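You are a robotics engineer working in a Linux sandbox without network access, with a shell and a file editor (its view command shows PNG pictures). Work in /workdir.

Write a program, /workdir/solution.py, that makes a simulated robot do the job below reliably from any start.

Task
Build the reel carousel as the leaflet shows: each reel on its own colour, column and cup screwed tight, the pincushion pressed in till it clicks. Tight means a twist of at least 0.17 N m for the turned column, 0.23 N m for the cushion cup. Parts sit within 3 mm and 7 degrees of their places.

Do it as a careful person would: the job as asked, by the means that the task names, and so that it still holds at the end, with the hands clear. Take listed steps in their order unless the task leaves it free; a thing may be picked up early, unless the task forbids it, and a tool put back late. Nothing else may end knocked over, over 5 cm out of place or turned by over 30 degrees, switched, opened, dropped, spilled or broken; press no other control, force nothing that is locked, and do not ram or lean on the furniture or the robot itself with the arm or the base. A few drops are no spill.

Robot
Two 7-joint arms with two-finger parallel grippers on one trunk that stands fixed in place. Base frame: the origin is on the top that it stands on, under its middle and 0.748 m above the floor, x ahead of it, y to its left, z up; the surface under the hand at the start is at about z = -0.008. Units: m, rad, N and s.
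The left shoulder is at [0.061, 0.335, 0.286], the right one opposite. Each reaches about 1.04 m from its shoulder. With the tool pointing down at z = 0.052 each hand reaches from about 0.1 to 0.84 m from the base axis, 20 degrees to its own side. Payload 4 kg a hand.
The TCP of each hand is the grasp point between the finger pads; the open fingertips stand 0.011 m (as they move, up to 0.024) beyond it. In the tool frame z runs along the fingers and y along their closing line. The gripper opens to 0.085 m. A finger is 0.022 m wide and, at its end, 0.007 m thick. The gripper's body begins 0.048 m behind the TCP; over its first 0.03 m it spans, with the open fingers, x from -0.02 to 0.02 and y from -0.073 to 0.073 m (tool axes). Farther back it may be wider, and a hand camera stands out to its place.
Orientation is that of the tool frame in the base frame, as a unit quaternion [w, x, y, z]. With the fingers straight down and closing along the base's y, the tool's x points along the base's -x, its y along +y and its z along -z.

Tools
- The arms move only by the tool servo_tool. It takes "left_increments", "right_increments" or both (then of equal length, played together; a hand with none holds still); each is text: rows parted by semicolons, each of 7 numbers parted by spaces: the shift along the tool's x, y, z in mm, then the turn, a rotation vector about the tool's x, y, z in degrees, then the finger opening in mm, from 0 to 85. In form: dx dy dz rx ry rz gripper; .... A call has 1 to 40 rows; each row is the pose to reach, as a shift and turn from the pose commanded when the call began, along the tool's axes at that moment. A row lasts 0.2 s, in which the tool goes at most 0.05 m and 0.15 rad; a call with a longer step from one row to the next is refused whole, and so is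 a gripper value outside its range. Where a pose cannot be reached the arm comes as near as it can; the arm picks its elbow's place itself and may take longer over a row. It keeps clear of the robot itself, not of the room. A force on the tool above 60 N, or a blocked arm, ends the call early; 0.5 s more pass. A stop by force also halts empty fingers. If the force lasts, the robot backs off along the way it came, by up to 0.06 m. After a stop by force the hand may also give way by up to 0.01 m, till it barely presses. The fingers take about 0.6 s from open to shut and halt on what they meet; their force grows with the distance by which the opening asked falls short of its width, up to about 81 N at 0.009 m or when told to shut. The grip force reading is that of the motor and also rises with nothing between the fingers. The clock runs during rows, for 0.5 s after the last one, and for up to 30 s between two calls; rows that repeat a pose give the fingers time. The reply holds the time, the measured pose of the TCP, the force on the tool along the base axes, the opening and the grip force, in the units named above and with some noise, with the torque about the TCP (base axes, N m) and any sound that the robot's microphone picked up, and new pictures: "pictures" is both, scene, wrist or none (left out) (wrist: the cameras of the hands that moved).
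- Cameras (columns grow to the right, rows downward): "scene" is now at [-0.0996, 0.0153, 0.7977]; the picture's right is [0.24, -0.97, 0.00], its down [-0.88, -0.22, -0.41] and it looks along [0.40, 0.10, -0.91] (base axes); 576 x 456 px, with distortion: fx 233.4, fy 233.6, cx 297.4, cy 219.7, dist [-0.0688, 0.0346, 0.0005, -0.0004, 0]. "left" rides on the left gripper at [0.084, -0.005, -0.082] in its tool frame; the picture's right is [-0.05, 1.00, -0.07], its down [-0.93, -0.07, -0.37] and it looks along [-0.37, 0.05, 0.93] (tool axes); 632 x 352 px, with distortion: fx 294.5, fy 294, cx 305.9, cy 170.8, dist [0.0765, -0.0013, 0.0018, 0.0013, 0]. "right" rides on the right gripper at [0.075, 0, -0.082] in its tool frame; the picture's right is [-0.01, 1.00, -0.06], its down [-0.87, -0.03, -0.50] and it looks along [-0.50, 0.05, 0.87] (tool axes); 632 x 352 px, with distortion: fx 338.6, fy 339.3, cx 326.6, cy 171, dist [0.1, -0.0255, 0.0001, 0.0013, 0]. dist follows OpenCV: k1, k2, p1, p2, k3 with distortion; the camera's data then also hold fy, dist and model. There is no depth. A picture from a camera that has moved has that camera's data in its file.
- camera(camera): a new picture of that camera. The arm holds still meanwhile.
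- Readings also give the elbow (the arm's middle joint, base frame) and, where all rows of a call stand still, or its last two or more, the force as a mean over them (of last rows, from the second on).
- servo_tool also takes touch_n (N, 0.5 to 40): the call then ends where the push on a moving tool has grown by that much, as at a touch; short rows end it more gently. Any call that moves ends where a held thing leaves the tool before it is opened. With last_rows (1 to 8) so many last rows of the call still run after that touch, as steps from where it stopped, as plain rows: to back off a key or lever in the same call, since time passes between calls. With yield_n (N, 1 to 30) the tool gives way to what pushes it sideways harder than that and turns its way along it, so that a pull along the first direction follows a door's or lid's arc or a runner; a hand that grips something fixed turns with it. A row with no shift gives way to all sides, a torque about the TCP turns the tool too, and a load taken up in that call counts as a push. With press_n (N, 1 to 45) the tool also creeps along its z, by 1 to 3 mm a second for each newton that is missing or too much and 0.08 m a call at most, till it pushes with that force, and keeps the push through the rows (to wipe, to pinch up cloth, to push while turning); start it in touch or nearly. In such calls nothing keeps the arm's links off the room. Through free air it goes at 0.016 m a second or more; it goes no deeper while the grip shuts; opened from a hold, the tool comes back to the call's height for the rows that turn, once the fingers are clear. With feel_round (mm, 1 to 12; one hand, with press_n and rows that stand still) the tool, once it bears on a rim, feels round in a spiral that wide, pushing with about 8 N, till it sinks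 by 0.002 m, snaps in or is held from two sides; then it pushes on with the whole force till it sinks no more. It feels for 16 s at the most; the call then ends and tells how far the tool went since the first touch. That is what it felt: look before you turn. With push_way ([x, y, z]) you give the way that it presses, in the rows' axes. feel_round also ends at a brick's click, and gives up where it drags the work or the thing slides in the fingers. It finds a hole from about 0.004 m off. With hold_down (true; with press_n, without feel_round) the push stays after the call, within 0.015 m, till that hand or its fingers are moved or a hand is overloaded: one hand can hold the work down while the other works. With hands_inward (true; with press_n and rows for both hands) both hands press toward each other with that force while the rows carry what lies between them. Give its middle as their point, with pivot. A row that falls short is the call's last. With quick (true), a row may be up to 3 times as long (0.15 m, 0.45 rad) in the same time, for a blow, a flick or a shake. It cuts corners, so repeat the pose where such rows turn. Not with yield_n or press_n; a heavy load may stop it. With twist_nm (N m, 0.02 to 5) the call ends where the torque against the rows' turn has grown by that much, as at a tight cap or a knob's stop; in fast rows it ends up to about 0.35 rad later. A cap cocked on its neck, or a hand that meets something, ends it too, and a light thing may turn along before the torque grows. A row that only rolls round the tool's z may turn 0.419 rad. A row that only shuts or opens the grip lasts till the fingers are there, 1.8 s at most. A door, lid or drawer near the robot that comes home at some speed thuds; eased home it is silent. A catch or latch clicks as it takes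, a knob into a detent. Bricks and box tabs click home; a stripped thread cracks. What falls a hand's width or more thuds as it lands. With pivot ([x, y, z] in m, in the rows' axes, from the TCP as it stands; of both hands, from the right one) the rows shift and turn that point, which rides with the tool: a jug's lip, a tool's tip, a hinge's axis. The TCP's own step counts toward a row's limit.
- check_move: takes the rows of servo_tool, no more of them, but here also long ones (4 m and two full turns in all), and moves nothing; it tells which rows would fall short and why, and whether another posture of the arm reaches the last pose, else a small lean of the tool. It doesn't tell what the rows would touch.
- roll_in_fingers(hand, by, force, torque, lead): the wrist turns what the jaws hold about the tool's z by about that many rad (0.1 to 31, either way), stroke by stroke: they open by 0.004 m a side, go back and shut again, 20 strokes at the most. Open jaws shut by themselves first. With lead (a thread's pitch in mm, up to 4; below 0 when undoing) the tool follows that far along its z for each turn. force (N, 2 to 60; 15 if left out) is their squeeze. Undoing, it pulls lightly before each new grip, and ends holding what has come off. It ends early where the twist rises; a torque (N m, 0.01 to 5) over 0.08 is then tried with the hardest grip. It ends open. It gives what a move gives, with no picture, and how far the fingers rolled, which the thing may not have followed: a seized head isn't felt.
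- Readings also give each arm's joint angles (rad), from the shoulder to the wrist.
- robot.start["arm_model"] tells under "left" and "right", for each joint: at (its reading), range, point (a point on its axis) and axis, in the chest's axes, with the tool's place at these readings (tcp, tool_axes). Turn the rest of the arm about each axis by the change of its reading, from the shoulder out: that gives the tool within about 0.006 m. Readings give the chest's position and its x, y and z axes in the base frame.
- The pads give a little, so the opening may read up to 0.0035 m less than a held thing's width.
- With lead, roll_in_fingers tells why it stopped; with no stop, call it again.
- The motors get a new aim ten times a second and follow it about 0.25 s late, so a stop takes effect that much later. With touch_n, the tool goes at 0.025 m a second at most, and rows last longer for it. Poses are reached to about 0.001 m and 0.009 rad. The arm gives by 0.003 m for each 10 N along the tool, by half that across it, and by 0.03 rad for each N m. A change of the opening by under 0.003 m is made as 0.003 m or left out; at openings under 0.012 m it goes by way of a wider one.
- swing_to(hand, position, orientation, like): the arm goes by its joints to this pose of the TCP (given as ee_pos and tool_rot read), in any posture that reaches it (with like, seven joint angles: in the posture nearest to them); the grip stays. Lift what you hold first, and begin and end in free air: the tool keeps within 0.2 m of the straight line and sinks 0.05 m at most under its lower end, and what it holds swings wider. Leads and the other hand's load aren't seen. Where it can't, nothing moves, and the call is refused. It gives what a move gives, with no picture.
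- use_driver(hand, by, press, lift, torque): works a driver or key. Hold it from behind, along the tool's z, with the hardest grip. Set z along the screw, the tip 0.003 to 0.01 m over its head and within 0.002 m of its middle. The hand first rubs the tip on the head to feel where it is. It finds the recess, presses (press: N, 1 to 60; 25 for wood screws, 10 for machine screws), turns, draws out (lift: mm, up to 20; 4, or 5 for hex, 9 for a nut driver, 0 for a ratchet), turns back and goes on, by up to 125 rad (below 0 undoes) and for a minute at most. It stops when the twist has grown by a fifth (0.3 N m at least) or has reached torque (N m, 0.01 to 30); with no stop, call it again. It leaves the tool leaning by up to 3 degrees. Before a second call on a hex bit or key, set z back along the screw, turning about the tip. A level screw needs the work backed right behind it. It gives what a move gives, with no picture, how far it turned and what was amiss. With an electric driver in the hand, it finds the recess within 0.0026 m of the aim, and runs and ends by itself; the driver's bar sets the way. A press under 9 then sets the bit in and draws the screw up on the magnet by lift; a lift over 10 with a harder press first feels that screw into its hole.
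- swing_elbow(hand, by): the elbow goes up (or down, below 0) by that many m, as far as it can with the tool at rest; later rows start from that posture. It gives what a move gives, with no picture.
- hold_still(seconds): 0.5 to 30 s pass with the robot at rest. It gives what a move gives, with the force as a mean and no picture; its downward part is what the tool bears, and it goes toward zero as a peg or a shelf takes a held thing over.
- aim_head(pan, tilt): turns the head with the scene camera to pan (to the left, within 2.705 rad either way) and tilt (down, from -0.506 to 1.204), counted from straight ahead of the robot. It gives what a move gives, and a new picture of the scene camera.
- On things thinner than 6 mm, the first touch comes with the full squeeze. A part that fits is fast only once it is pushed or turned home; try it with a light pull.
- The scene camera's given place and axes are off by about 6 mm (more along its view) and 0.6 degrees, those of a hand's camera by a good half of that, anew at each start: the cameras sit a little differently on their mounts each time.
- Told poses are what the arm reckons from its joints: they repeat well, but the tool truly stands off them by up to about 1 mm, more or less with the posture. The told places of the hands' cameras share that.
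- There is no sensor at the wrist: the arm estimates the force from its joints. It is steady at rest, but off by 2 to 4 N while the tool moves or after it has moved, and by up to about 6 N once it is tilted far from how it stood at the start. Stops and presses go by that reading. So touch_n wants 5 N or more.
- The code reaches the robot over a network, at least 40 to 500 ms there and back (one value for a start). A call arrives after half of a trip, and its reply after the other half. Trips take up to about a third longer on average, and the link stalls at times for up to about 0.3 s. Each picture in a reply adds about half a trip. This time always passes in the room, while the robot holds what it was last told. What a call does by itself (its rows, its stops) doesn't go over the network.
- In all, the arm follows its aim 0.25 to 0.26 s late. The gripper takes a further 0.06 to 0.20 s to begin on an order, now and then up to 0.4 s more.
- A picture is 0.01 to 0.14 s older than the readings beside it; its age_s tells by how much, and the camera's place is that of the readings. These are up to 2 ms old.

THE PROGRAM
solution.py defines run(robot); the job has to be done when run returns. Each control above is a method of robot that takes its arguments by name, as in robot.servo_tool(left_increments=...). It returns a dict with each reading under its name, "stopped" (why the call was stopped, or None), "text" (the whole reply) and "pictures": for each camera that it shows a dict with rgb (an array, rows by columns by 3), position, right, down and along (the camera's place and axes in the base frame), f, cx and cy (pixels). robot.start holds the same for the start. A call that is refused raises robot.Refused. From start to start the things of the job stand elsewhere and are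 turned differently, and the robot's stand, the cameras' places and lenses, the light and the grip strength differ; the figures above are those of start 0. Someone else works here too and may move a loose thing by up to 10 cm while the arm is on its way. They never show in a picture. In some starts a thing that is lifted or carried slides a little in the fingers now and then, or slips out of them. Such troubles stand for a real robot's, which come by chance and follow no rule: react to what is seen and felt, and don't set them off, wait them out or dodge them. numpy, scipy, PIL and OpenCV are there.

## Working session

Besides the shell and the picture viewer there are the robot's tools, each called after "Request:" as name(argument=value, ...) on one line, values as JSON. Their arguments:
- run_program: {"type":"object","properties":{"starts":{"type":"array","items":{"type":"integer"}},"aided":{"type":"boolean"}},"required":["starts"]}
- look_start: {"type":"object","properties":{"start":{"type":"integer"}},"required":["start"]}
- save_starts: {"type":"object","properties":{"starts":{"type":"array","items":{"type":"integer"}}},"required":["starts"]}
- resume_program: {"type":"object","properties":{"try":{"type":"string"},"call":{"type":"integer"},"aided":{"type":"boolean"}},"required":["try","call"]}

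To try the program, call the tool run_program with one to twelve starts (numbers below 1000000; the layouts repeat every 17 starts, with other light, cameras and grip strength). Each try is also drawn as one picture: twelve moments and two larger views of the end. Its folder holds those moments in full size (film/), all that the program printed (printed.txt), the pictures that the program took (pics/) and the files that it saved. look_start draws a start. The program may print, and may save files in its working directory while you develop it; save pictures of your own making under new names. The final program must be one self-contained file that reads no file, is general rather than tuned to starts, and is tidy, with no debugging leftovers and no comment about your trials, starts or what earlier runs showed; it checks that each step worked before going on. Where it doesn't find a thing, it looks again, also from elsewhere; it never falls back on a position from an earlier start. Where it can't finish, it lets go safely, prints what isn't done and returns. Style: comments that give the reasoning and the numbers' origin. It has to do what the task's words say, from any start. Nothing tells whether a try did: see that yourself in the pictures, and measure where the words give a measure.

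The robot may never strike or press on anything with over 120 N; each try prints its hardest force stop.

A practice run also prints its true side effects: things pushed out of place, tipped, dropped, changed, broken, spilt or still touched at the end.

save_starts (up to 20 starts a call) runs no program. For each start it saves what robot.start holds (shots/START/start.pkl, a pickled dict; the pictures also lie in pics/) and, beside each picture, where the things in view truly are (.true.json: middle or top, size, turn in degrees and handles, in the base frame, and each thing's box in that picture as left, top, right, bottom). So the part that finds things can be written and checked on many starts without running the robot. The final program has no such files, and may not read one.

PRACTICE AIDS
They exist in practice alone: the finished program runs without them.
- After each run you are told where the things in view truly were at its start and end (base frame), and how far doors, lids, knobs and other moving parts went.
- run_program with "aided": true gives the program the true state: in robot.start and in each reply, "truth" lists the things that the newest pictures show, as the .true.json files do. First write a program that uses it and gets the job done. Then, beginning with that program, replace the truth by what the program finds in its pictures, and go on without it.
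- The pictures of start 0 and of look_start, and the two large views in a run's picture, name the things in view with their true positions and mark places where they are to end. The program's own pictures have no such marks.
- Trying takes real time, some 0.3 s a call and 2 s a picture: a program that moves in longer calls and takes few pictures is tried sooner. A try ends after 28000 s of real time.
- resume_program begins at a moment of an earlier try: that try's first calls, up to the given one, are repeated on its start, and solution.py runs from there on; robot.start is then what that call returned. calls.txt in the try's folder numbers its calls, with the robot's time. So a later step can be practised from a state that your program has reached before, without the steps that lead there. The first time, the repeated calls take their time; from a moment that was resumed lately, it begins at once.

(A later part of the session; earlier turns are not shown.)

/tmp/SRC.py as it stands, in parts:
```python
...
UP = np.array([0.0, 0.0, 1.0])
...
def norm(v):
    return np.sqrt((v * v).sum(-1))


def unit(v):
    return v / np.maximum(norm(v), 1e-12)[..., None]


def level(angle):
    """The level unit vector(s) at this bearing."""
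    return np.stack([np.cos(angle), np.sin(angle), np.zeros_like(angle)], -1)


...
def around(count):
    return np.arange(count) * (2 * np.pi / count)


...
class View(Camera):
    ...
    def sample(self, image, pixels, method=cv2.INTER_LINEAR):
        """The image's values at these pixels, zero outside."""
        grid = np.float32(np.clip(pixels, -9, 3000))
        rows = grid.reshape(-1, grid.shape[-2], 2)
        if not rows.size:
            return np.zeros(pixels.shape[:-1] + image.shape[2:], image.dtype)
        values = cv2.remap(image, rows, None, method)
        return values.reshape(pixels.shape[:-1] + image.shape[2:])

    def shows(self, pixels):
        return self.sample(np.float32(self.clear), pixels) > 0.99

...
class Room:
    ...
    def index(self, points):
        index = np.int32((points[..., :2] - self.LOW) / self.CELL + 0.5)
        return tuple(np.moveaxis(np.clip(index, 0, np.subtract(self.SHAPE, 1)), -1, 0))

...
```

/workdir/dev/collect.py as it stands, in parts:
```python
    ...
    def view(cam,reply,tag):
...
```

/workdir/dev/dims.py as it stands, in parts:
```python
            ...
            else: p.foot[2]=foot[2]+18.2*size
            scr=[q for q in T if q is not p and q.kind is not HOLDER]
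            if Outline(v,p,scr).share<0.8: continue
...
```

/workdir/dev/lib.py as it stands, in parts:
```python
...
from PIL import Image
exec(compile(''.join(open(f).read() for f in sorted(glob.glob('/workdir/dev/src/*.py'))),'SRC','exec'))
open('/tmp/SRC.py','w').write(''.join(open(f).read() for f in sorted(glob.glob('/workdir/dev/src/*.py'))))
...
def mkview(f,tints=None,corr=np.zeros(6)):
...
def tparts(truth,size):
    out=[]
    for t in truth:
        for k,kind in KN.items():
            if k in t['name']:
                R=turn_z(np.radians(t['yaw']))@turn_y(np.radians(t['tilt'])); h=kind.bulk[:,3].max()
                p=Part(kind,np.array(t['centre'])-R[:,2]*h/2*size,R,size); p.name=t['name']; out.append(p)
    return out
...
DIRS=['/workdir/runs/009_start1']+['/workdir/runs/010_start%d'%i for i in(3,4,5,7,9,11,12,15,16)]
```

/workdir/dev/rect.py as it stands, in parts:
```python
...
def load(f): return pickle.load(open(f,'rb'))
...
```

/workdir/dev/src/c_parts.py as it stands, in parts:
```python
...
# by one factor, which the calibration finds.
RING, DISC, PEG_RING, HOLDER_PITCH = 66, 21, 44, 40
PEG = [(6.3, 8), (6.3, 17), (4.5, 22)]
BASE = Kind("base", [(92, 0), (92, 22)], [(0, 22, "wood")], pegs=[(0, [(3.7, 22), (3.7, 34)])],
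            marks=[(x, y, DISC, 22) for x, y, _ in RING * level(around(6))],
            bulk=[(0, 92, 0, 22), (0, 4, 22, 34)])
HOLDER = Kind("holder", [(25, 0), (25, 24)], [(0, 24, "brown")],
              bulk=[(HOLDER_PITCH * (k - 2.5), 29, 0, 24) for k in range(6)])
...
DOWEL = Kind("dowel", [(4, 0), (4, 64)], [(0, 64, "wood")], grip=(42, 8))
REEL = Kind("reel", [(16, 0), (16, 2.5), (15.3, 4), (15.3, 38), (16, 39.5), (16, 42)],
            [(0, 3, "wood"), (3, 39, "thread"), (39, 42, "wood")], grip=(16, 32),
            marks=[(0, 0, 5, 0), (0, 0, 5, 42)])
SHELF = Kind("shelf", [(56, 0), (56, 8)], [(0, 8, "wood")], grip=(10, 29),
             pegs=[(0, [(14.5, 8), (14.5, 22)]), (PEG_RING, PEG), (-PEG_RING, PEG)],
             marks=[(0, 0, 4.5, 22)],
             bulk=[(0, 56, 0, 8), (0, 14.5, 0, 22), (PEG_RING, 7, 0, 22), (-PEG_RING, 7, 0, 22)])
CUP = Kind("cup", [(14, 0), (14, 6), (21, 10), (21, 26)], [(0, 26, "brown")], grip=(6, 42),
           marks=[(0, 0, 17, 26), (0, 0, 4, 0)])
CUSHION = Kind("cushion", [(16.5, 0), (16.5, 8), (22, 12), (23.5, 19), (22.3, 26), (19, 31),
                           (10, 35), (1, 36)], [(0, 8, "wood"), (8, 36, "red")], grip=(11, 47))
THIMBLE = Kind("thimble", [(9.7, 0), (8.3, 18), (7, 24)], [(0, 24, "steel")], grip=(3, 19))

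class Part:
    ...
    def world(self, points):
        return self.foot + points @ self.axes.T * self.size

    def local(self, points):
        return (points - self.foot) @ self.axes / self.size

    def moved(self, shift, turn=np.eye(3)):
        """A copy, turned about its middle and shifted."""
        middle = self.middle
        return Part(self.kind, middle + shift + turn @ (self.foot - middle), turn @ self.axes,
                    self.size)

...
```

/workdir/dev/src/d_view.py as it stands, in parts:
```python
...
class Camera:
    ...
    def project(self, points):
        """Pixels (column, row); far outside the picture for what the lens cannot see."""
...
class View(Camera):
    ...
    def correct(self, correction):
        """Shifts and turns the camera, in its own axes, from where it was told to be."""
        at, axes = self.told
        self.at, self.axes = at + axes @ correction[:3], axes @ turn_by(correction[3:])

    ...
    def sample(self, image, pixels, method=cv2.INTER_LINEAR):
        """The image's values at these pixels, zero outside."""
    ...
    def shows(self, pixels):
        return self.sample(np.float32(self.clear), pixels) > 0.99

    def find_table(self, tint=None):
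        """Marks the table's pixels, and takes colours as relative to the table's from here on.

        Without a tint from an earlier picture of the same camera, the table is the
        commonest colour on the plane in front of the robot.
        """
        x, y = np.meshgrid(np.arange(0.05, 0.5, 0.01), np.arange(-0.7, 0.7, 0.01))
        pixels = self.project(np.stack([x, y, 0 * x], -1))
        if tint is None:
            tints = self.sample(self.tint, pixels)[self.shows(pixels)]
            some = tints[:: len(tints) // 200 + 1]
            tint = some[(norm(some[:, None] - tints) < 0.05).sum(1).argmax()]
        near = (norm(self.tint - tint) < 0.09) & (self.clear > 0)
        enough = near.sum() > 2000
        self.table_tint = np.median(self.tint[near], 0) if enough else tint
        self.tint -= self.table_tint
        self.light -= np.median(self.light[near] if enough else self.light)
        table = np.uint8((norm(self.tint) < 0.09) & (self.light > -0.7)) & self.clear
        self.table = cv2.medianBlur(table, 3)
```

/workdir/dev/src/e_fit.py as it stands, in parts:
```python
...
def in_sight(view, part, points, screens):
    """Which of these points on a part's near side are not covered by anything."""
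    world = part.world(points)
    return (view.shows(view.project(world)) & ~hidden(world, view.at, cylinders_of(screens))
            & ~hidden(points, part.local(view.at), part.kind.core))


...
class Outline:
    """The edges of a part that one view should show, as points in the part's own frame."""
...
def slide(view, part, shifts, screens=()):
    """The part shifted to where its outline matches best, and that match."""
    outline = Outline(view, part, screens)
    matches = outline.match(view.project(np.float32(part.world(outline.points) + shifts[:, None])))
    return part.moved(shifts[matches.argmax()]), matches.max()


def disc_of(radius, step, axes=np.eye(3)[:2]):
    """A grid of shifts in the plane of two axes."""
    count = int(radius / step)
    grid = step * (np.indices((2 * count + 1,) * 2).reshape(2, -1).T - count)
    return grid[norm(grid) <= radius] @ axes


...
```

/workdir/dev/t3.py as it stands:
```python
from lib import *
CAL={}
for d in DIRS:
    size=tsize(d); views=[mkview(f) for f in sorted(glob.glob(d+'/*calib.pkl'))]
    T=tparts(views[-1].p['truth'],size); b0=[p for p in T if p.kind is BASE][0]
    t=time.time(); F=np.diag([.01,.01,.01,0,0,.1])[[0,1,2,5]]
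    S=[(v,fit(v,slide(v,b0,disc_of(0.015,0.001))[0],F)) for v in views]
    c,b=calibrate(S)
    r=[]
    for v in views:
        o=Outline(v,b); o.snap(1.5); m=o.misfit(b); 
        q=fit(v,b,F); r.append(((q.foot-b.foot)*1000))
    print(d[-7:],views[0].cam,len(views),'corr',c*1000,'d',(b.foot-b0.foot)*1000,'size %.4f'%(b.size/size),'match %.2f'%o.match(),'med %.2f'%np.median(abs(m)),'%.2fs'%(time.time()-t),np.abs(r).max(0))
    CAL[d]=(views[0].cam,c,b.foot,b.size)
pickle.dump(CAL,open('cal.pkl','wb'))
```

View /workdir/dev/a.png

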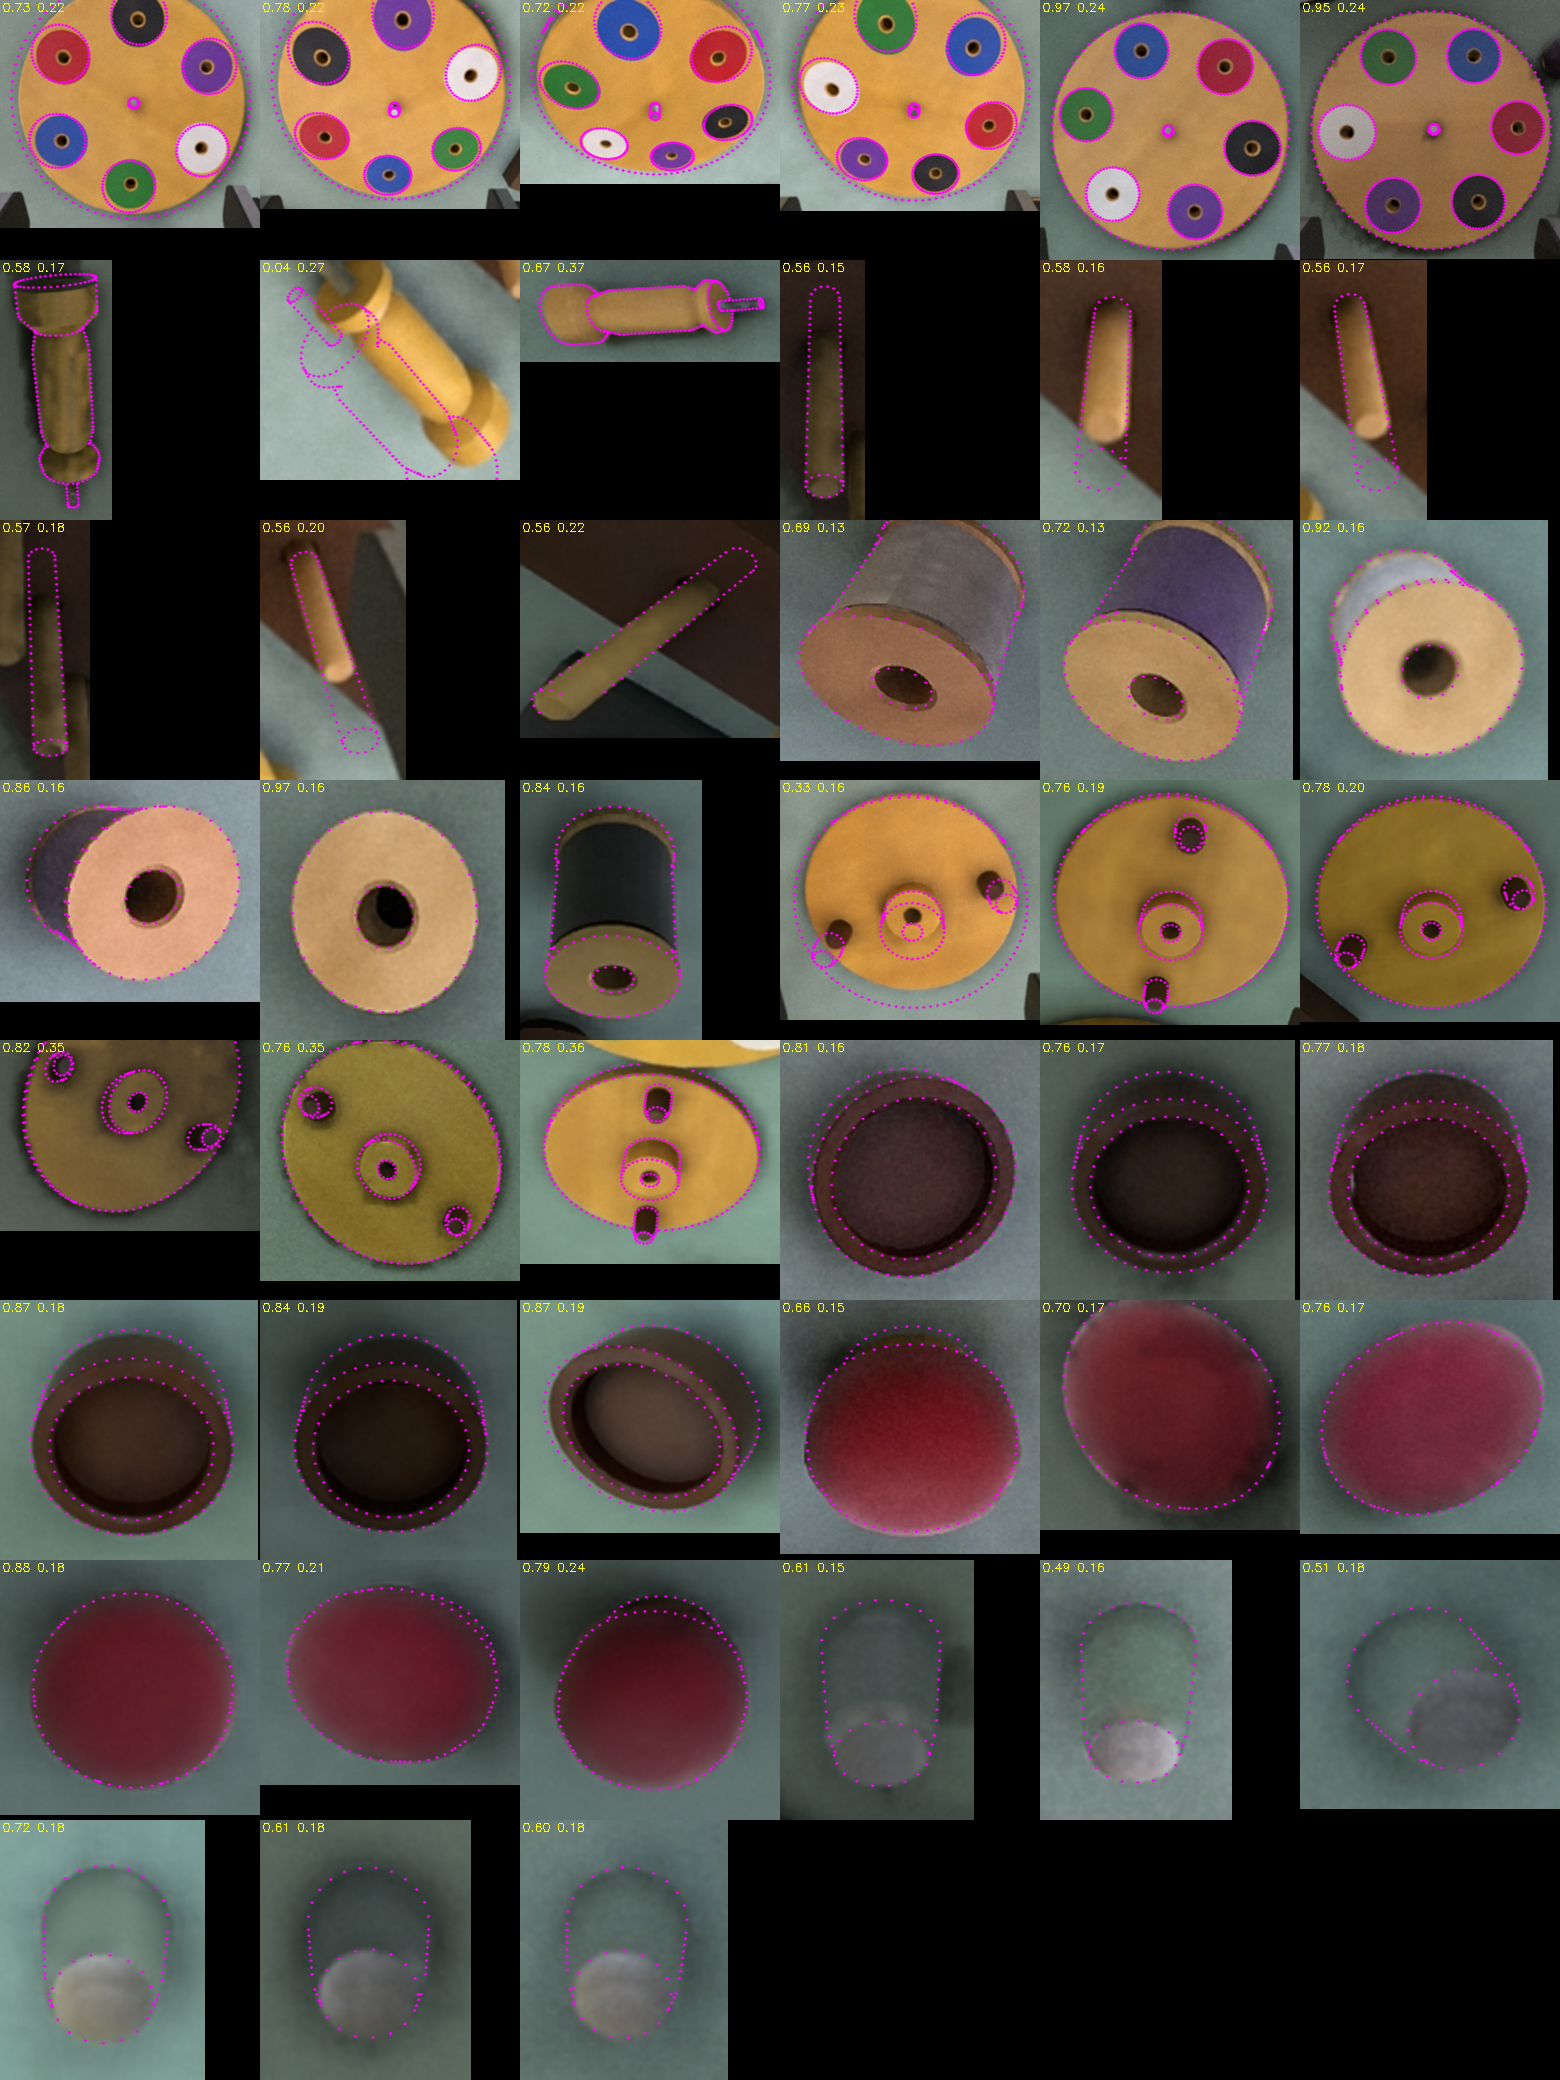

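```bash
cd /workdir && python3 - <<'EOF'
p='/workdir/dev/src/c_parts.py'; s=open(p).read()
s=s.replace('''[(92, 0), (92, 22)], [(0, 22, "wood")], pegs=[(0, [(3.7, 22), (3.7, 34)])],''','''[(90.5, 0), (92, 1.5), (92, 20.5), (90.5, 22)], [(0, 22, "wood")],
            pegs=[(0, [(3.7, 22), (3.3, 34)])],''')
s=s.replace("[(16, 0), (16, 2.5), (15.3, 4), (15.3, 38), (16, 39.5), (16, 42)]","[(16, 0), (16, 2), (15.2, 3.5), (15.2, 38.5), (16, 40), (16, 42)]")
open(p,'w').write(s)
p='/workdir/dev/t3.py'; s=open(p).read()
s=s.replace("slide(v,b0,disc_of(0.015,0.001))[0]","max((slide(v,b0.moved((b0.middle-v.at)*k),disc_of(0.012,0.0015)) for k in np.arange(-.09,.1,.015)),key=lambda t:t[1])[0]")
open(p,'w').write(s)
p='/workdir/dev/dims.py'; s=open(p).read()
s=s.replace(" and q.kind is not HOLDER","")
open(p,'w').write(s)
EOF
cd dev && python3 t3.py && python3 dims.py BASE COLUMN DOWEL REEL SHELF CUP CUSHION THIMBLE
python3 - <<'EOF'
import json,glob,collections,numpy as np
R=collections.defaultdict(list)
for i in range(20):
    T={}
    for f in glob.glob(f'/workdir/shots/{i}/**/*.true.json',recursive=True):
        j=json.load(open(f)); j=j if isinstance(j,list) else j.get('things',j)
        for t in j: T[t['name']]=t
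    if 'carousel base' not in T: continue
    s=T['carousel base']['size'][0]/184; print(i,round(s*1000,3),end='; ')
    for n,t in T.items(): R[n.split()[-1]].append(np.array(t['size'])/s)
print()
for n,v in R.items(): print(n,len(v),np.mean(v,0).round(2),np.std(v,0).round(2))
EOF
```

```text
_start1 left 4 corr [-3.76 -1.33  5.06  5.14  5.35 -3.83] d [-0.42 -0.45  1.31] size 0.9939 match 0.95 med 0.25 0.44s [0.05 0.04 0.16]
_start3 right 5 corr [-2.53  0.1   6.38 -2.26  2.84 -6.14] d [ 0.02  0.59 -0.45] size 0.9993 match 0.93 med 0.26 0.53s [0.05 0.15 0.24]
_start4 left 5 corr [ 1.64 -4.47  1.32  1.86  4.2   0.73] d [-0.73 -0.02  1.36] size 0.9892 match 0.96 med 0.27 0.63s [0.34 0.17 0.22]
_start5 right 5 corr [-0.91 -1.36 -1.33 -2.94  9.36 -4.33] d [ 0.71  0.45 -0.26] size 0.9997 match 0.93 med 0.23 0.52s [0.1  0.09 0.17]
_start7 left 4 corr [ 0.61 -4.15  0.1  -1.5   6.06 -9.98] d [-0.39 -0.09  0.62] size 0.9930 match 0.97 med 0.25 0.42s [0.09 0.24 0.34]
_start9 right 4 corr [ 3.49 -2.65  0.04 -2.5   1.75  8.19] d [-0.99 -0.05  0.36] size 0.9979 match 0.96 med 0.20 0.44s [0.06 0.11 0.36]
start11 right 5 corr [ 2.81  0.06  1.06 -4.49 -1.61  0.58] d [-0.12  0.75 -1.41] size 0.9969 match 0.96 med 0.18 0.51s [0.08 0.15 0.23]
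start12 right 5 corr [-0.22  0.25 -6.56 -0.25  5.95 -3.05] d [-0.34 -0.65  0.39] size 0.9962 match 0.96 med 0.21 0.49s [0.09 0.17 0.18]
start15 left 5 corr [  3.52   0.79 -10.09  -1.33   7.49  -3.93] d [ 0.55 -0.05 -0.19] size 0.9975 match 0.95 med 0.30 0.51s [0.17 0.06 0.39]
start16 right 4 corr [-2.1   2.62 -2.79  6.12  0.73 -8.53] d [-0.47 -0.02  0.49] size 1.0011 match 0.95 med 0.21 0.43s [0.03 0.06 0.15]
base 54 r(90.5,0) -0.00; z(90.5,0) -0.00; r(92,1.5) +0.14; z(92,1.5) +2.47; r(92,20.5) +0.04; z(92,20.5) -0.54; r(90.5,22) -0.11; z(90.5,22) -0.16; r(3.7,22) +0.12; z(3.7,22) +0.18; r(3.3,34) -0.30; z(3.3,34) -0.19; mr(21,22) -0.12; ring(21,22) +0.20
column 3 r(18,0) -0.26; z(18,0) +0.58; r(18,14) +0.18; z(18,14) +0.33; r(11,22) +0.35; z(11,22) +0.56; r(13.5,32) +0.01; z(13.5,32) +0.03; r(13.5,76) +0.13; z(13.5,76) +0.06; r(11,85) -0.33; z(11,85) -0.33; r(16,93) -0.13; z(16,93) -0.58; r(15,98) +0.55; z(15,98) -0.47; r(3,98) +0.83; z(3,98) +0.09; r(3,124) +0.49; z(3,124) -0.26
dowel 47 r(4,0) +0.05; z(4,0) +0.22; r(4,64) -0.00; z(4,64) -0.09
reel 122 r(16,0) -0.22; z(16,0) +0.48; r(16,2) -0.17; z(16,2) +0.50; r(15.2,3.5) +0.02; z(15.2,3.5) +0.24; r(15.2,38.5) -0.15; z(15.2,38.5) +0.76; r(16,40) -0.16; z(16,40) +1.18; r(16,42) +0.03; z(16,42) +0.71; mr(5,0) -0.00; mr(5,42) -0.14
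shelf 10 r(56,0) -0.65; z(56,0) +0.12; r(56,8) -0.50; z(56,8) +0.17; r(14.5,8) -0.67; z(14.5,8) +0.62; r(14.5,22) -0.68; z(14.5,22) -0.91; r(6.3,8) -0.28; z(6.3,8) +0.40; r(6.3,17) -0.18; z(6.3,17) +0.57; r(4.5,22) -0.31; z(4.5,22) +0.66; x(44,0) -1.60; mr(4.5,22) -0.12
cup 11 r(14,0) -0.41; z(14,0) +0.32; r(14,6) -0.00; z(14,6) -0.00; r(21,10) -0.72; z(21,10) +0.78; r(21,26) -0.29; z(21,26) +0.63; mr(17,26) -0.27; mr(4,0) -0.00
cushion 12 r(16.5,0) -0.16; z(16.5,0) +0.67; r(16.5,8) +0.05; z(16.5,8) -0.11; r(22,12) +0.36; z(22,12) -0.07; r(23.5,19) +0.02; z(23.5,19) +0.44; r(22.3,26) +0.09; z(22.3,26) +0.09; r(19,31) +0.29; z(19,31) +0.15; r(10,35) -0.00; z(10,35) -0.00; r(1,36) -0.00; z(1,36) -0.00
thimble 34 r(9.7,0) +0.35; z(9.7,0) +0.31; r(8.3,18) +0.06; z(8.3,18) -0.09; r(7,24) -0.05; z(7,24) -0.35
0 1.06; 1 0.951; 2 1.027; 3 1.076; 4 0.989; 5 1.06; 6 0.967; 7 1.06; 8 0.967; 9 0.962; 10 1.071; 11 0.951; 12 0.967; 13 0.935; 14 1.011; 15 1.022; 16 1.082; 17 1.06; 18 0.951; 19 1.027; 
base 20 [184.   184.    34.02] [0.   0.   0.25]
reel 119 [32.09 32.09 41.99] [0.28 0.28 0.34]
dowel 17 [ 8.03  8.03 64.05] [0.34 0.34 0.23]
shelf 20 [112.01 112.01  21.98] [0.41 0.41 0.3 ]
thimble 20 [19.26 19.26 23.97] [0.33 0.33 0.3 ]
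column 12 [ 35.99  35.99 123.9 ] [0.28 0.28 0.39]
cup 7 [41.94 41.94 25.96] [0.35 0.35 0.29]
pincushion 6 [46.79 46.79 35.42] [0.26 0.26 0.22]
leaflet 5 [414.2  190.04 261.68] [22.46 10.38 14.11]
holder 4 [201.96  52.02  28.87] [83.18  3.39  9.  ]
roof 3 [61.52 61.52 71.31] [4.96 4.96 5.6 ]
cross 1 [142.65 142.65  70.29] [0. 0. 0.]
```

```bash
cd /workdir && python3 - <<'EOF'
p='/workdir/dev/src/c_parts.py'; s=open(p).read()
s=s.replace("66, 21, 44, 40","66, 20.9, 42, 40").replace("[(6.3, 8), (6.3, 17), (4.5, 22)]","[(6, 8), (6, 18), (4.2, 22)]")
s=s.replace("[(90.5, 0), (92, 1.5), (92, 20.5), (90.5, 22)]","[(89, 0), (91.8, 3), (91.8, 20), (90, 22)]").replace("(3.3, 34)","(3, 34)")
s=s.replace('''[(56, 0), (56, 8)]''','[(55.5, 0), (55.5, 8)]').replace("[(14.5, 8), (14.5, 22)]","[(13.8, 8), (13.8, 20)]").replace("(0, 0, 4.5, 22)","(0, 0, 4.4, 20)")
s=s.replace("(9.7, 0), (8.3, 18)","(9.9, 0), (8.3, 18)").replace("(21, 10), (21, 26)","(20.8, 11), (20.8, 26)").replace("(0, 0, 17, 26)","(0, 0, 16.8, 26)").replace("(10, 35), (1, 36)","(10, 34.5), (1, 35.4)")
open(p,'w').write(s)
EOF
cat >> dev/src/e_fit.py <<'EOF'
def colours(view, part, material, screens=()):
    """Rows of tint and lightness on the faces that the part has of this material."""
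    _, corners, normals = part.kind.solids[0]
    eye, out, spacing = part.local(view.at), level(around(16)), max(2.5, part.kind.radius / 6)
    points = []
    for low, high, normal in zip(corners, corners[1:], normals):
        count = int(norm(high - low) / spacing)
        for radius, z in low + (high - low) * (np.arange(count)[:, None] + 0.5) / max(count, 1):
            if any(a <= z <= b and name == material for a, b, name in part.kind.paint):
                ring = radius * out + z * UP
                points.append(ring[(unit(eye - ring) * (normal[0] * out + normal[1] * UP)).sum(1) > 0.2])
    points = np.vstack(points)
    for x, y, radius, z in part.kind.marks:
        points = points[norm(points - [x, y, z]) > radius + 1]
    points = points[in_sight(view, part, points, screens)]
    return view.sample(view.colour, view.project(part.world(points)))


EOF
sed -i 's/        self.table = cv2.medianBlur(table, 3)/&\n        self.colour = np.dstack([self.tint, self.light])/' dev/src/d_view.py
cat > dev/t4.py <<'EOF'
from lib import *
import collections
CAL=pickle.load(open('cal.pkl','rb')); S=collections.defaultdict(list)
for d in DIRS:
    cam,c,foot,size=CAL[d]; tints={}
    for f in sorted(glob.glob(d+'/[0-9]*.pkl')):
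        v=mkview(f,tints)
        if v.cam==cam: v.correct(c)
        T=tparts(v.p['truth'],size)
        for p in T:
            scr=[q for q in T if q is not p]
            if Outline(v,p,scr).share<0.6: continue
            q,m=slide(v,p,disc_of(0.003,0.001) if v.cam==cam else disc_of(0.02 if v.cam=='scene' else 0.01,0.0015),scr)
            if m<0.45 and p.kind is not HOLDER: continue
            for mat in {a[2] for a in p.kind.paint}:
                C=colours(v,q if p.kind is not HOLDER else p,mat,scr)
                if len(C)>5: S[(p.name.split()[0] if mat=='thread' else p.kind.name)+' '+mat].append((d,v.cam,np.median(C,0)))
            if p.kind is BASE:
                for n,(x,y,r,z) in zip('red blue green white purple black'.split(),BASE.marks):
                    px=v.project(q.world([x,y,z]+14*level(around(12))))
                    if v.shows(px).all(): S[n+' disc'].append((d,v.cam,np.median(v.sample(v.colour,px),0)))
    print(d[-7:],{k:t.round(2) for k,t in tints.items()})
pickle.dump(dict(S),open('col.pkl','wb'))
for k in sorted(S):
    print('%-14s'%k,end='')
    for sc in(False,True):
        A=np.array([c for d,cam,c in S[k] if (cam=='scene')==sc])
        if len(A): print(' | %3d'%len(A),' '.join('[%5.2f %5.2f %5.2f]'%tuple(np.percentile(A[:,i],[2,50,98])) for i in range(3)),end='')
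    print()
EOF
cd dev && python3 t3.py >/dev/null && python3 dims.py BASE SHELF && python3 t4.py
```

```text
base 54 r(89,0) -0.00; z(89,0) -0.00; r(91.8,3) +0.17; z(91.8,3) +1.35; r(91.8,20) +0.03; z(91.8,20) -0.09; r(90,22) +0.16; z(90,22) -0.15; r(3.7,22) +0.03; z(3.7,22) +0.02; r(3,34) -0.03; z(3,34) -0.19; mr(20.9,22) -0.07; ring(20.9,22) +0.04
shelf 10 r(55.5,0) -0.06; z(55.5,0) -0.48; r(55.5,8) +0.04; z(55.5,8) -0.53; r(13.8,8) -0.02; z(13.8,8) -0.14; r(13.8,20) -0.07; z(13.8,20) -0.12; r(6,8) +0.26; z(6,8) +0.14; r(6,18) -0.04; z(6,18) +0.13; r(4.2,22) -0.14; z(4.2,22) +0.27; x(42,0) -0.07; mr(4.4,20) +0.06Traceback (most recent call last):
  File "/workdir/dev/t4.py", line 16, in <module>
    C=colours(v,q if p.kind is not HOLDER else p,mat,scr)
  File "SRC", line 571, in colours
  File "SRC", line 409, in in_sight
  File "SRC", line 368, in shows
  File "SRC", line 361, in sample
ValueError: cannot reshape array of size 0 into shape (0,2)
```

```bash
cd /workdir && python3 - <<'EOF'
p='/workdir/dev/src/d_view.py'; s=open(p).read()
a=s.index("        grid = np.float32(np.clip(pixels"); b=s.index("    def shows")
s=s[:a]+'''        shape = pixels.shape[:-1] + image.shape[2:]
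        if not pixels.size:
            return np.zeros(shape, image.dtype)
        rows = np.float32(np.clip(pixels, -9, 3000)).reshape(-1, pixels.shape[-2], 2)
        return cv2.remap(image, rows, None, method).reshape(shape)

'''+s[b:]
open(p,'w').write(s)
p='/workdir/dev/src/e_fit.py'; s=open(p).read()
s=s.replace("    points = []\n    for low, high, normal","    points = [np.zeros((0, 3))]\n    for low, high, normal")
open(p,'w').write(s)
EOF
sed -i "s#,'SRC','exec'#,'/tmp/SRC.py','exec'#" dev/lib.py; cd dev && python3 t4.py
```

```text
_start1 {'scene': array([-0.16, -0.17], dtype=float32), 'left': array([-0.11, -0.12], dtype=float32), 'right': array([-0.2 , -0.01], dtype=float32)}
_start3 {'scene': array([-0.17, -0.04], dtype=float32), 'left': array([-0.08, -0.04], dtype=float32), 'right': array([-0.1 , -0.07], dtype=float32)}
_start4 {'scene': array([-0.24, -0.08], dtype=float32), 'left': array([-0.17, -0.06], dtype=float32), 'right': array([-0.16, -0.06], dtype=float32)}
_start5 {'scene': array([-0.11, -0.16], dtype=float32), 'left': array([-0.14, -0.16], dtype=float32), 'right': array([-0.18, -0.14], dtype=float32)}
_start7 {'scene': array([-0.24, -0.  ], dtype=float32), 'left': array([-0.2, -0.1], dtype=float32), 'right': array([-0.26, -0.07], dtype=float32)}
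_start9 {'scene': array([-0.16, -0.04], dtype=float32), 'left': array([-0.2 , -0.09], dtype=float32), 'right': array([-0.09,  0.02], dtype=float32)}
start11 {'scene': array([-0.1 , -0.01], dtype=float32), 'left': array([-0.15, -0.17], dtype=float32), 'right': array([-0.11, -0.03], dtype=float32)}
start12 {'scene': array([-0.23, -0.02], dtype=float32), 'left': array([-0.19,  0.03], dtype=float32), 'right': array([-0.17, -0.03], dtype=float32)}
start15 {'scene': array([ 0.06, -0.13], dtype=float32), 'left': array([-0.09, -0.06], dtype=float32), 'right': array([-0.11, -0.07], dtype=float32)}
start16 {'scene': array([-0.12, -0.06], dtype=float32), 'left': array([-0.08, -0.14], dtype=float32), 'right': array([-0.09, -0.14], dtype=float32)}
base wood      |  67 [ 0.31  0.39  0.44] [-0.79 -0.59 -0.30] [-0.16  0.02  0.21] |  30 [ 0.29  0.35  0.47] [-0.69 -0.39 -0.32] [-0.11  0.10  0.26]
black disc     |  63 [ 0.11  0.14  0.22] [-0.02  0.09  0.14] [-1.12 -0.89 -0.62] |  30 [ 0.13  0.23  0.37] [-0.24 -0.08  0.09] [-0.85 -0.62 -0.38]
black thread   |  36 [ 0.10  0.13  0.17] [-0.06  0.01  0.11] [-1.27 -0.80 -0.49] |  30 [ 0.06  0.18  0.27] [-0.25 -0.12 -0.04] [-1.23 -0.74 -0.35]
blue disc      |  62 [-0.35 -0.21 -0.07] [ 0.52  0.68  0.78] [-0.54 -0.31 -0.07] |  30 [-0.08 -0.02  0.10] [ 0.37  0.49  0.59] [-0.43 -0.24 -0.02]
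blue thread    |  39 [-0.10  0.04  0.13] [ 0.16  0.34  0.47] [-1.18 -0.72 -0.27] |  28 [ 0.06  0.10  0.17] [ 0.01  0.09  0.15] [-1.09 -0.72 -0.51]
column wood    |  19 [ 0.29  0.34  0.42] [-0.74 -0.66 -0.44] [-0.49 -0.19 -0.01] |   6 [ 0.31  0.33  0.34] [-0.54 -0.52 -0.49] [-0.30 -0.16  0.00]
cup brown      |  23 [ 0.23  0.29  0.48] [-0.18 -0.10 -0.02] [-1.24 -0.93 -0.72] |   7 [ 0.07  0.10  0.17] [-0.03 -0.01 -0.01] [-0.75 -0.69 -0.61]
cushion red    |  21 [ 0.62  1.00  1.19] [ 0.10  0.19  0.39] [-0.67 -0.51 -0.25] |   7 [ 0.87  0.92  0.96] [ 0.11  0.15  0.30] [-0.65 -0.55 -0.46]
cushion wood   |   5 [ 0.23  0.29  0.34] [-0.29 -0.20 -0.10] [-1.28 -1.05 -0.95]
dowel wood     | 116 [ 0.29  0.36  0.43] [-0.46 -0.31 -0.22] [-0.73 -0.34  0.16] |   8 [ 0.05  0.31  0.39] [-0.25 -0.18 -0.04] [-0.70 -0.53 -0.19]
green disc     |  63 [-0.71 -0.50 -0.32] [-0.67 -0.49 -0.26] [-0.73 -0.44 -0.21] |  30 [-0.32 -0.23 -0.11] [-0.70 -0.48 -0.30] [-0.61 -0.37 -0.21]
green thread   |  34 [-0.31 -0.12  0.06] [-0.42 -0.24 -0.12] [-1.13 -0.78 -0.41] |  27 [-0.05  0.03  0.25] [-0.28 -0.21 -0.09] [-1.00 -0.66 -0.19]
holder brown   |   1 [ 0.44  0.44  0.44] [-0.22 -0.22 -0.22] [-1.01 -1.01 -1.01] |   2 [ 0.35  0.36  0.36] [-0.20 -0.19 -0.18] [-0.83 -0.78 -0.73]
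purple disc    |  65 [ 0.42  0.59  0.76] [ 0.60  0.81  0.93] [-0.44 -0.29 -0.11] |  30 [ 0.38  0.46  0.69] [ 0.42  0.51  0.62] [-0.38 -0.20 -0.03]
purple thread  |  42 [ 0.23  0.31  0.39] [ 0.09  0.28  0.42] [-1.14 -0.69 -0.21] |  27 [ 0.19  0.25  0.33] [-0.13  0.06  0.20] [-1.06 -0.63 -0.35]
red disc       |  60 [ 0.94  1.31  1.54] [-0.20  0.08  0.41] [-0.67 -0.47 -0.11] |  30 [ 0.81  0.93  1.22] [-0.34 -0.03  0.12] [-0.59 -0.30 -0.08]
red thread     |  38 [ 0.45  0.62  0.84] [-0.20 -0.05  0.10] [-1.17 -0.76 -0.32] |  27 [ 0.28  0.41  0.47] [-0.20 -0.09 -0.04] [-1.03 -0.73 -0.49]
reel wood      | 230 [ 0.25  0.32  0.39] [-0.40 -0.27 -0.18] [-0.09  0.15  0.34] | 167 [ 0.24  0.27  0.36] [-0.25 -0.19 -0.09] [-0.16  0.13  0.33]
shelf wood     |  31 [ 0.31  0.40  0.48] [-0.87 -0.60 -0.36] [-0.23 -0.12  0.09] |  21 [ 0.29  0.37  0.51] [-0.65 -0.50 -0.37] [-0.36 -0.12  0.04]
thimble steel  |  80 [-0.03  0.02  0.09] [-0.05 -0.00  0.08] [-0.37 -0.20 -0.06] |  17 [ 0.02  0.05  0.07] [ 0.02  0.06  0.10] [-0.24  0.17  0.32]
white disc     |  62 [ 0.12  0.14  0.21] [ 0.00  0.04  0.09] [ 0.29  0.49  0.63] |  30 [ 0.13  0.15  0.27] [-0.07  0.00  0.07] [ 0.31  0.48  0.58]
white thread   |  29 [ 0.08  0.14  0.19] [-0.14  0.01  0.09] [-0.68 -0.09  0.14] |  28 [ 0.10  0.14  0.23] [-0.18 -0.07 -0.03] [-0.64 -0.43 -0.10]
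```

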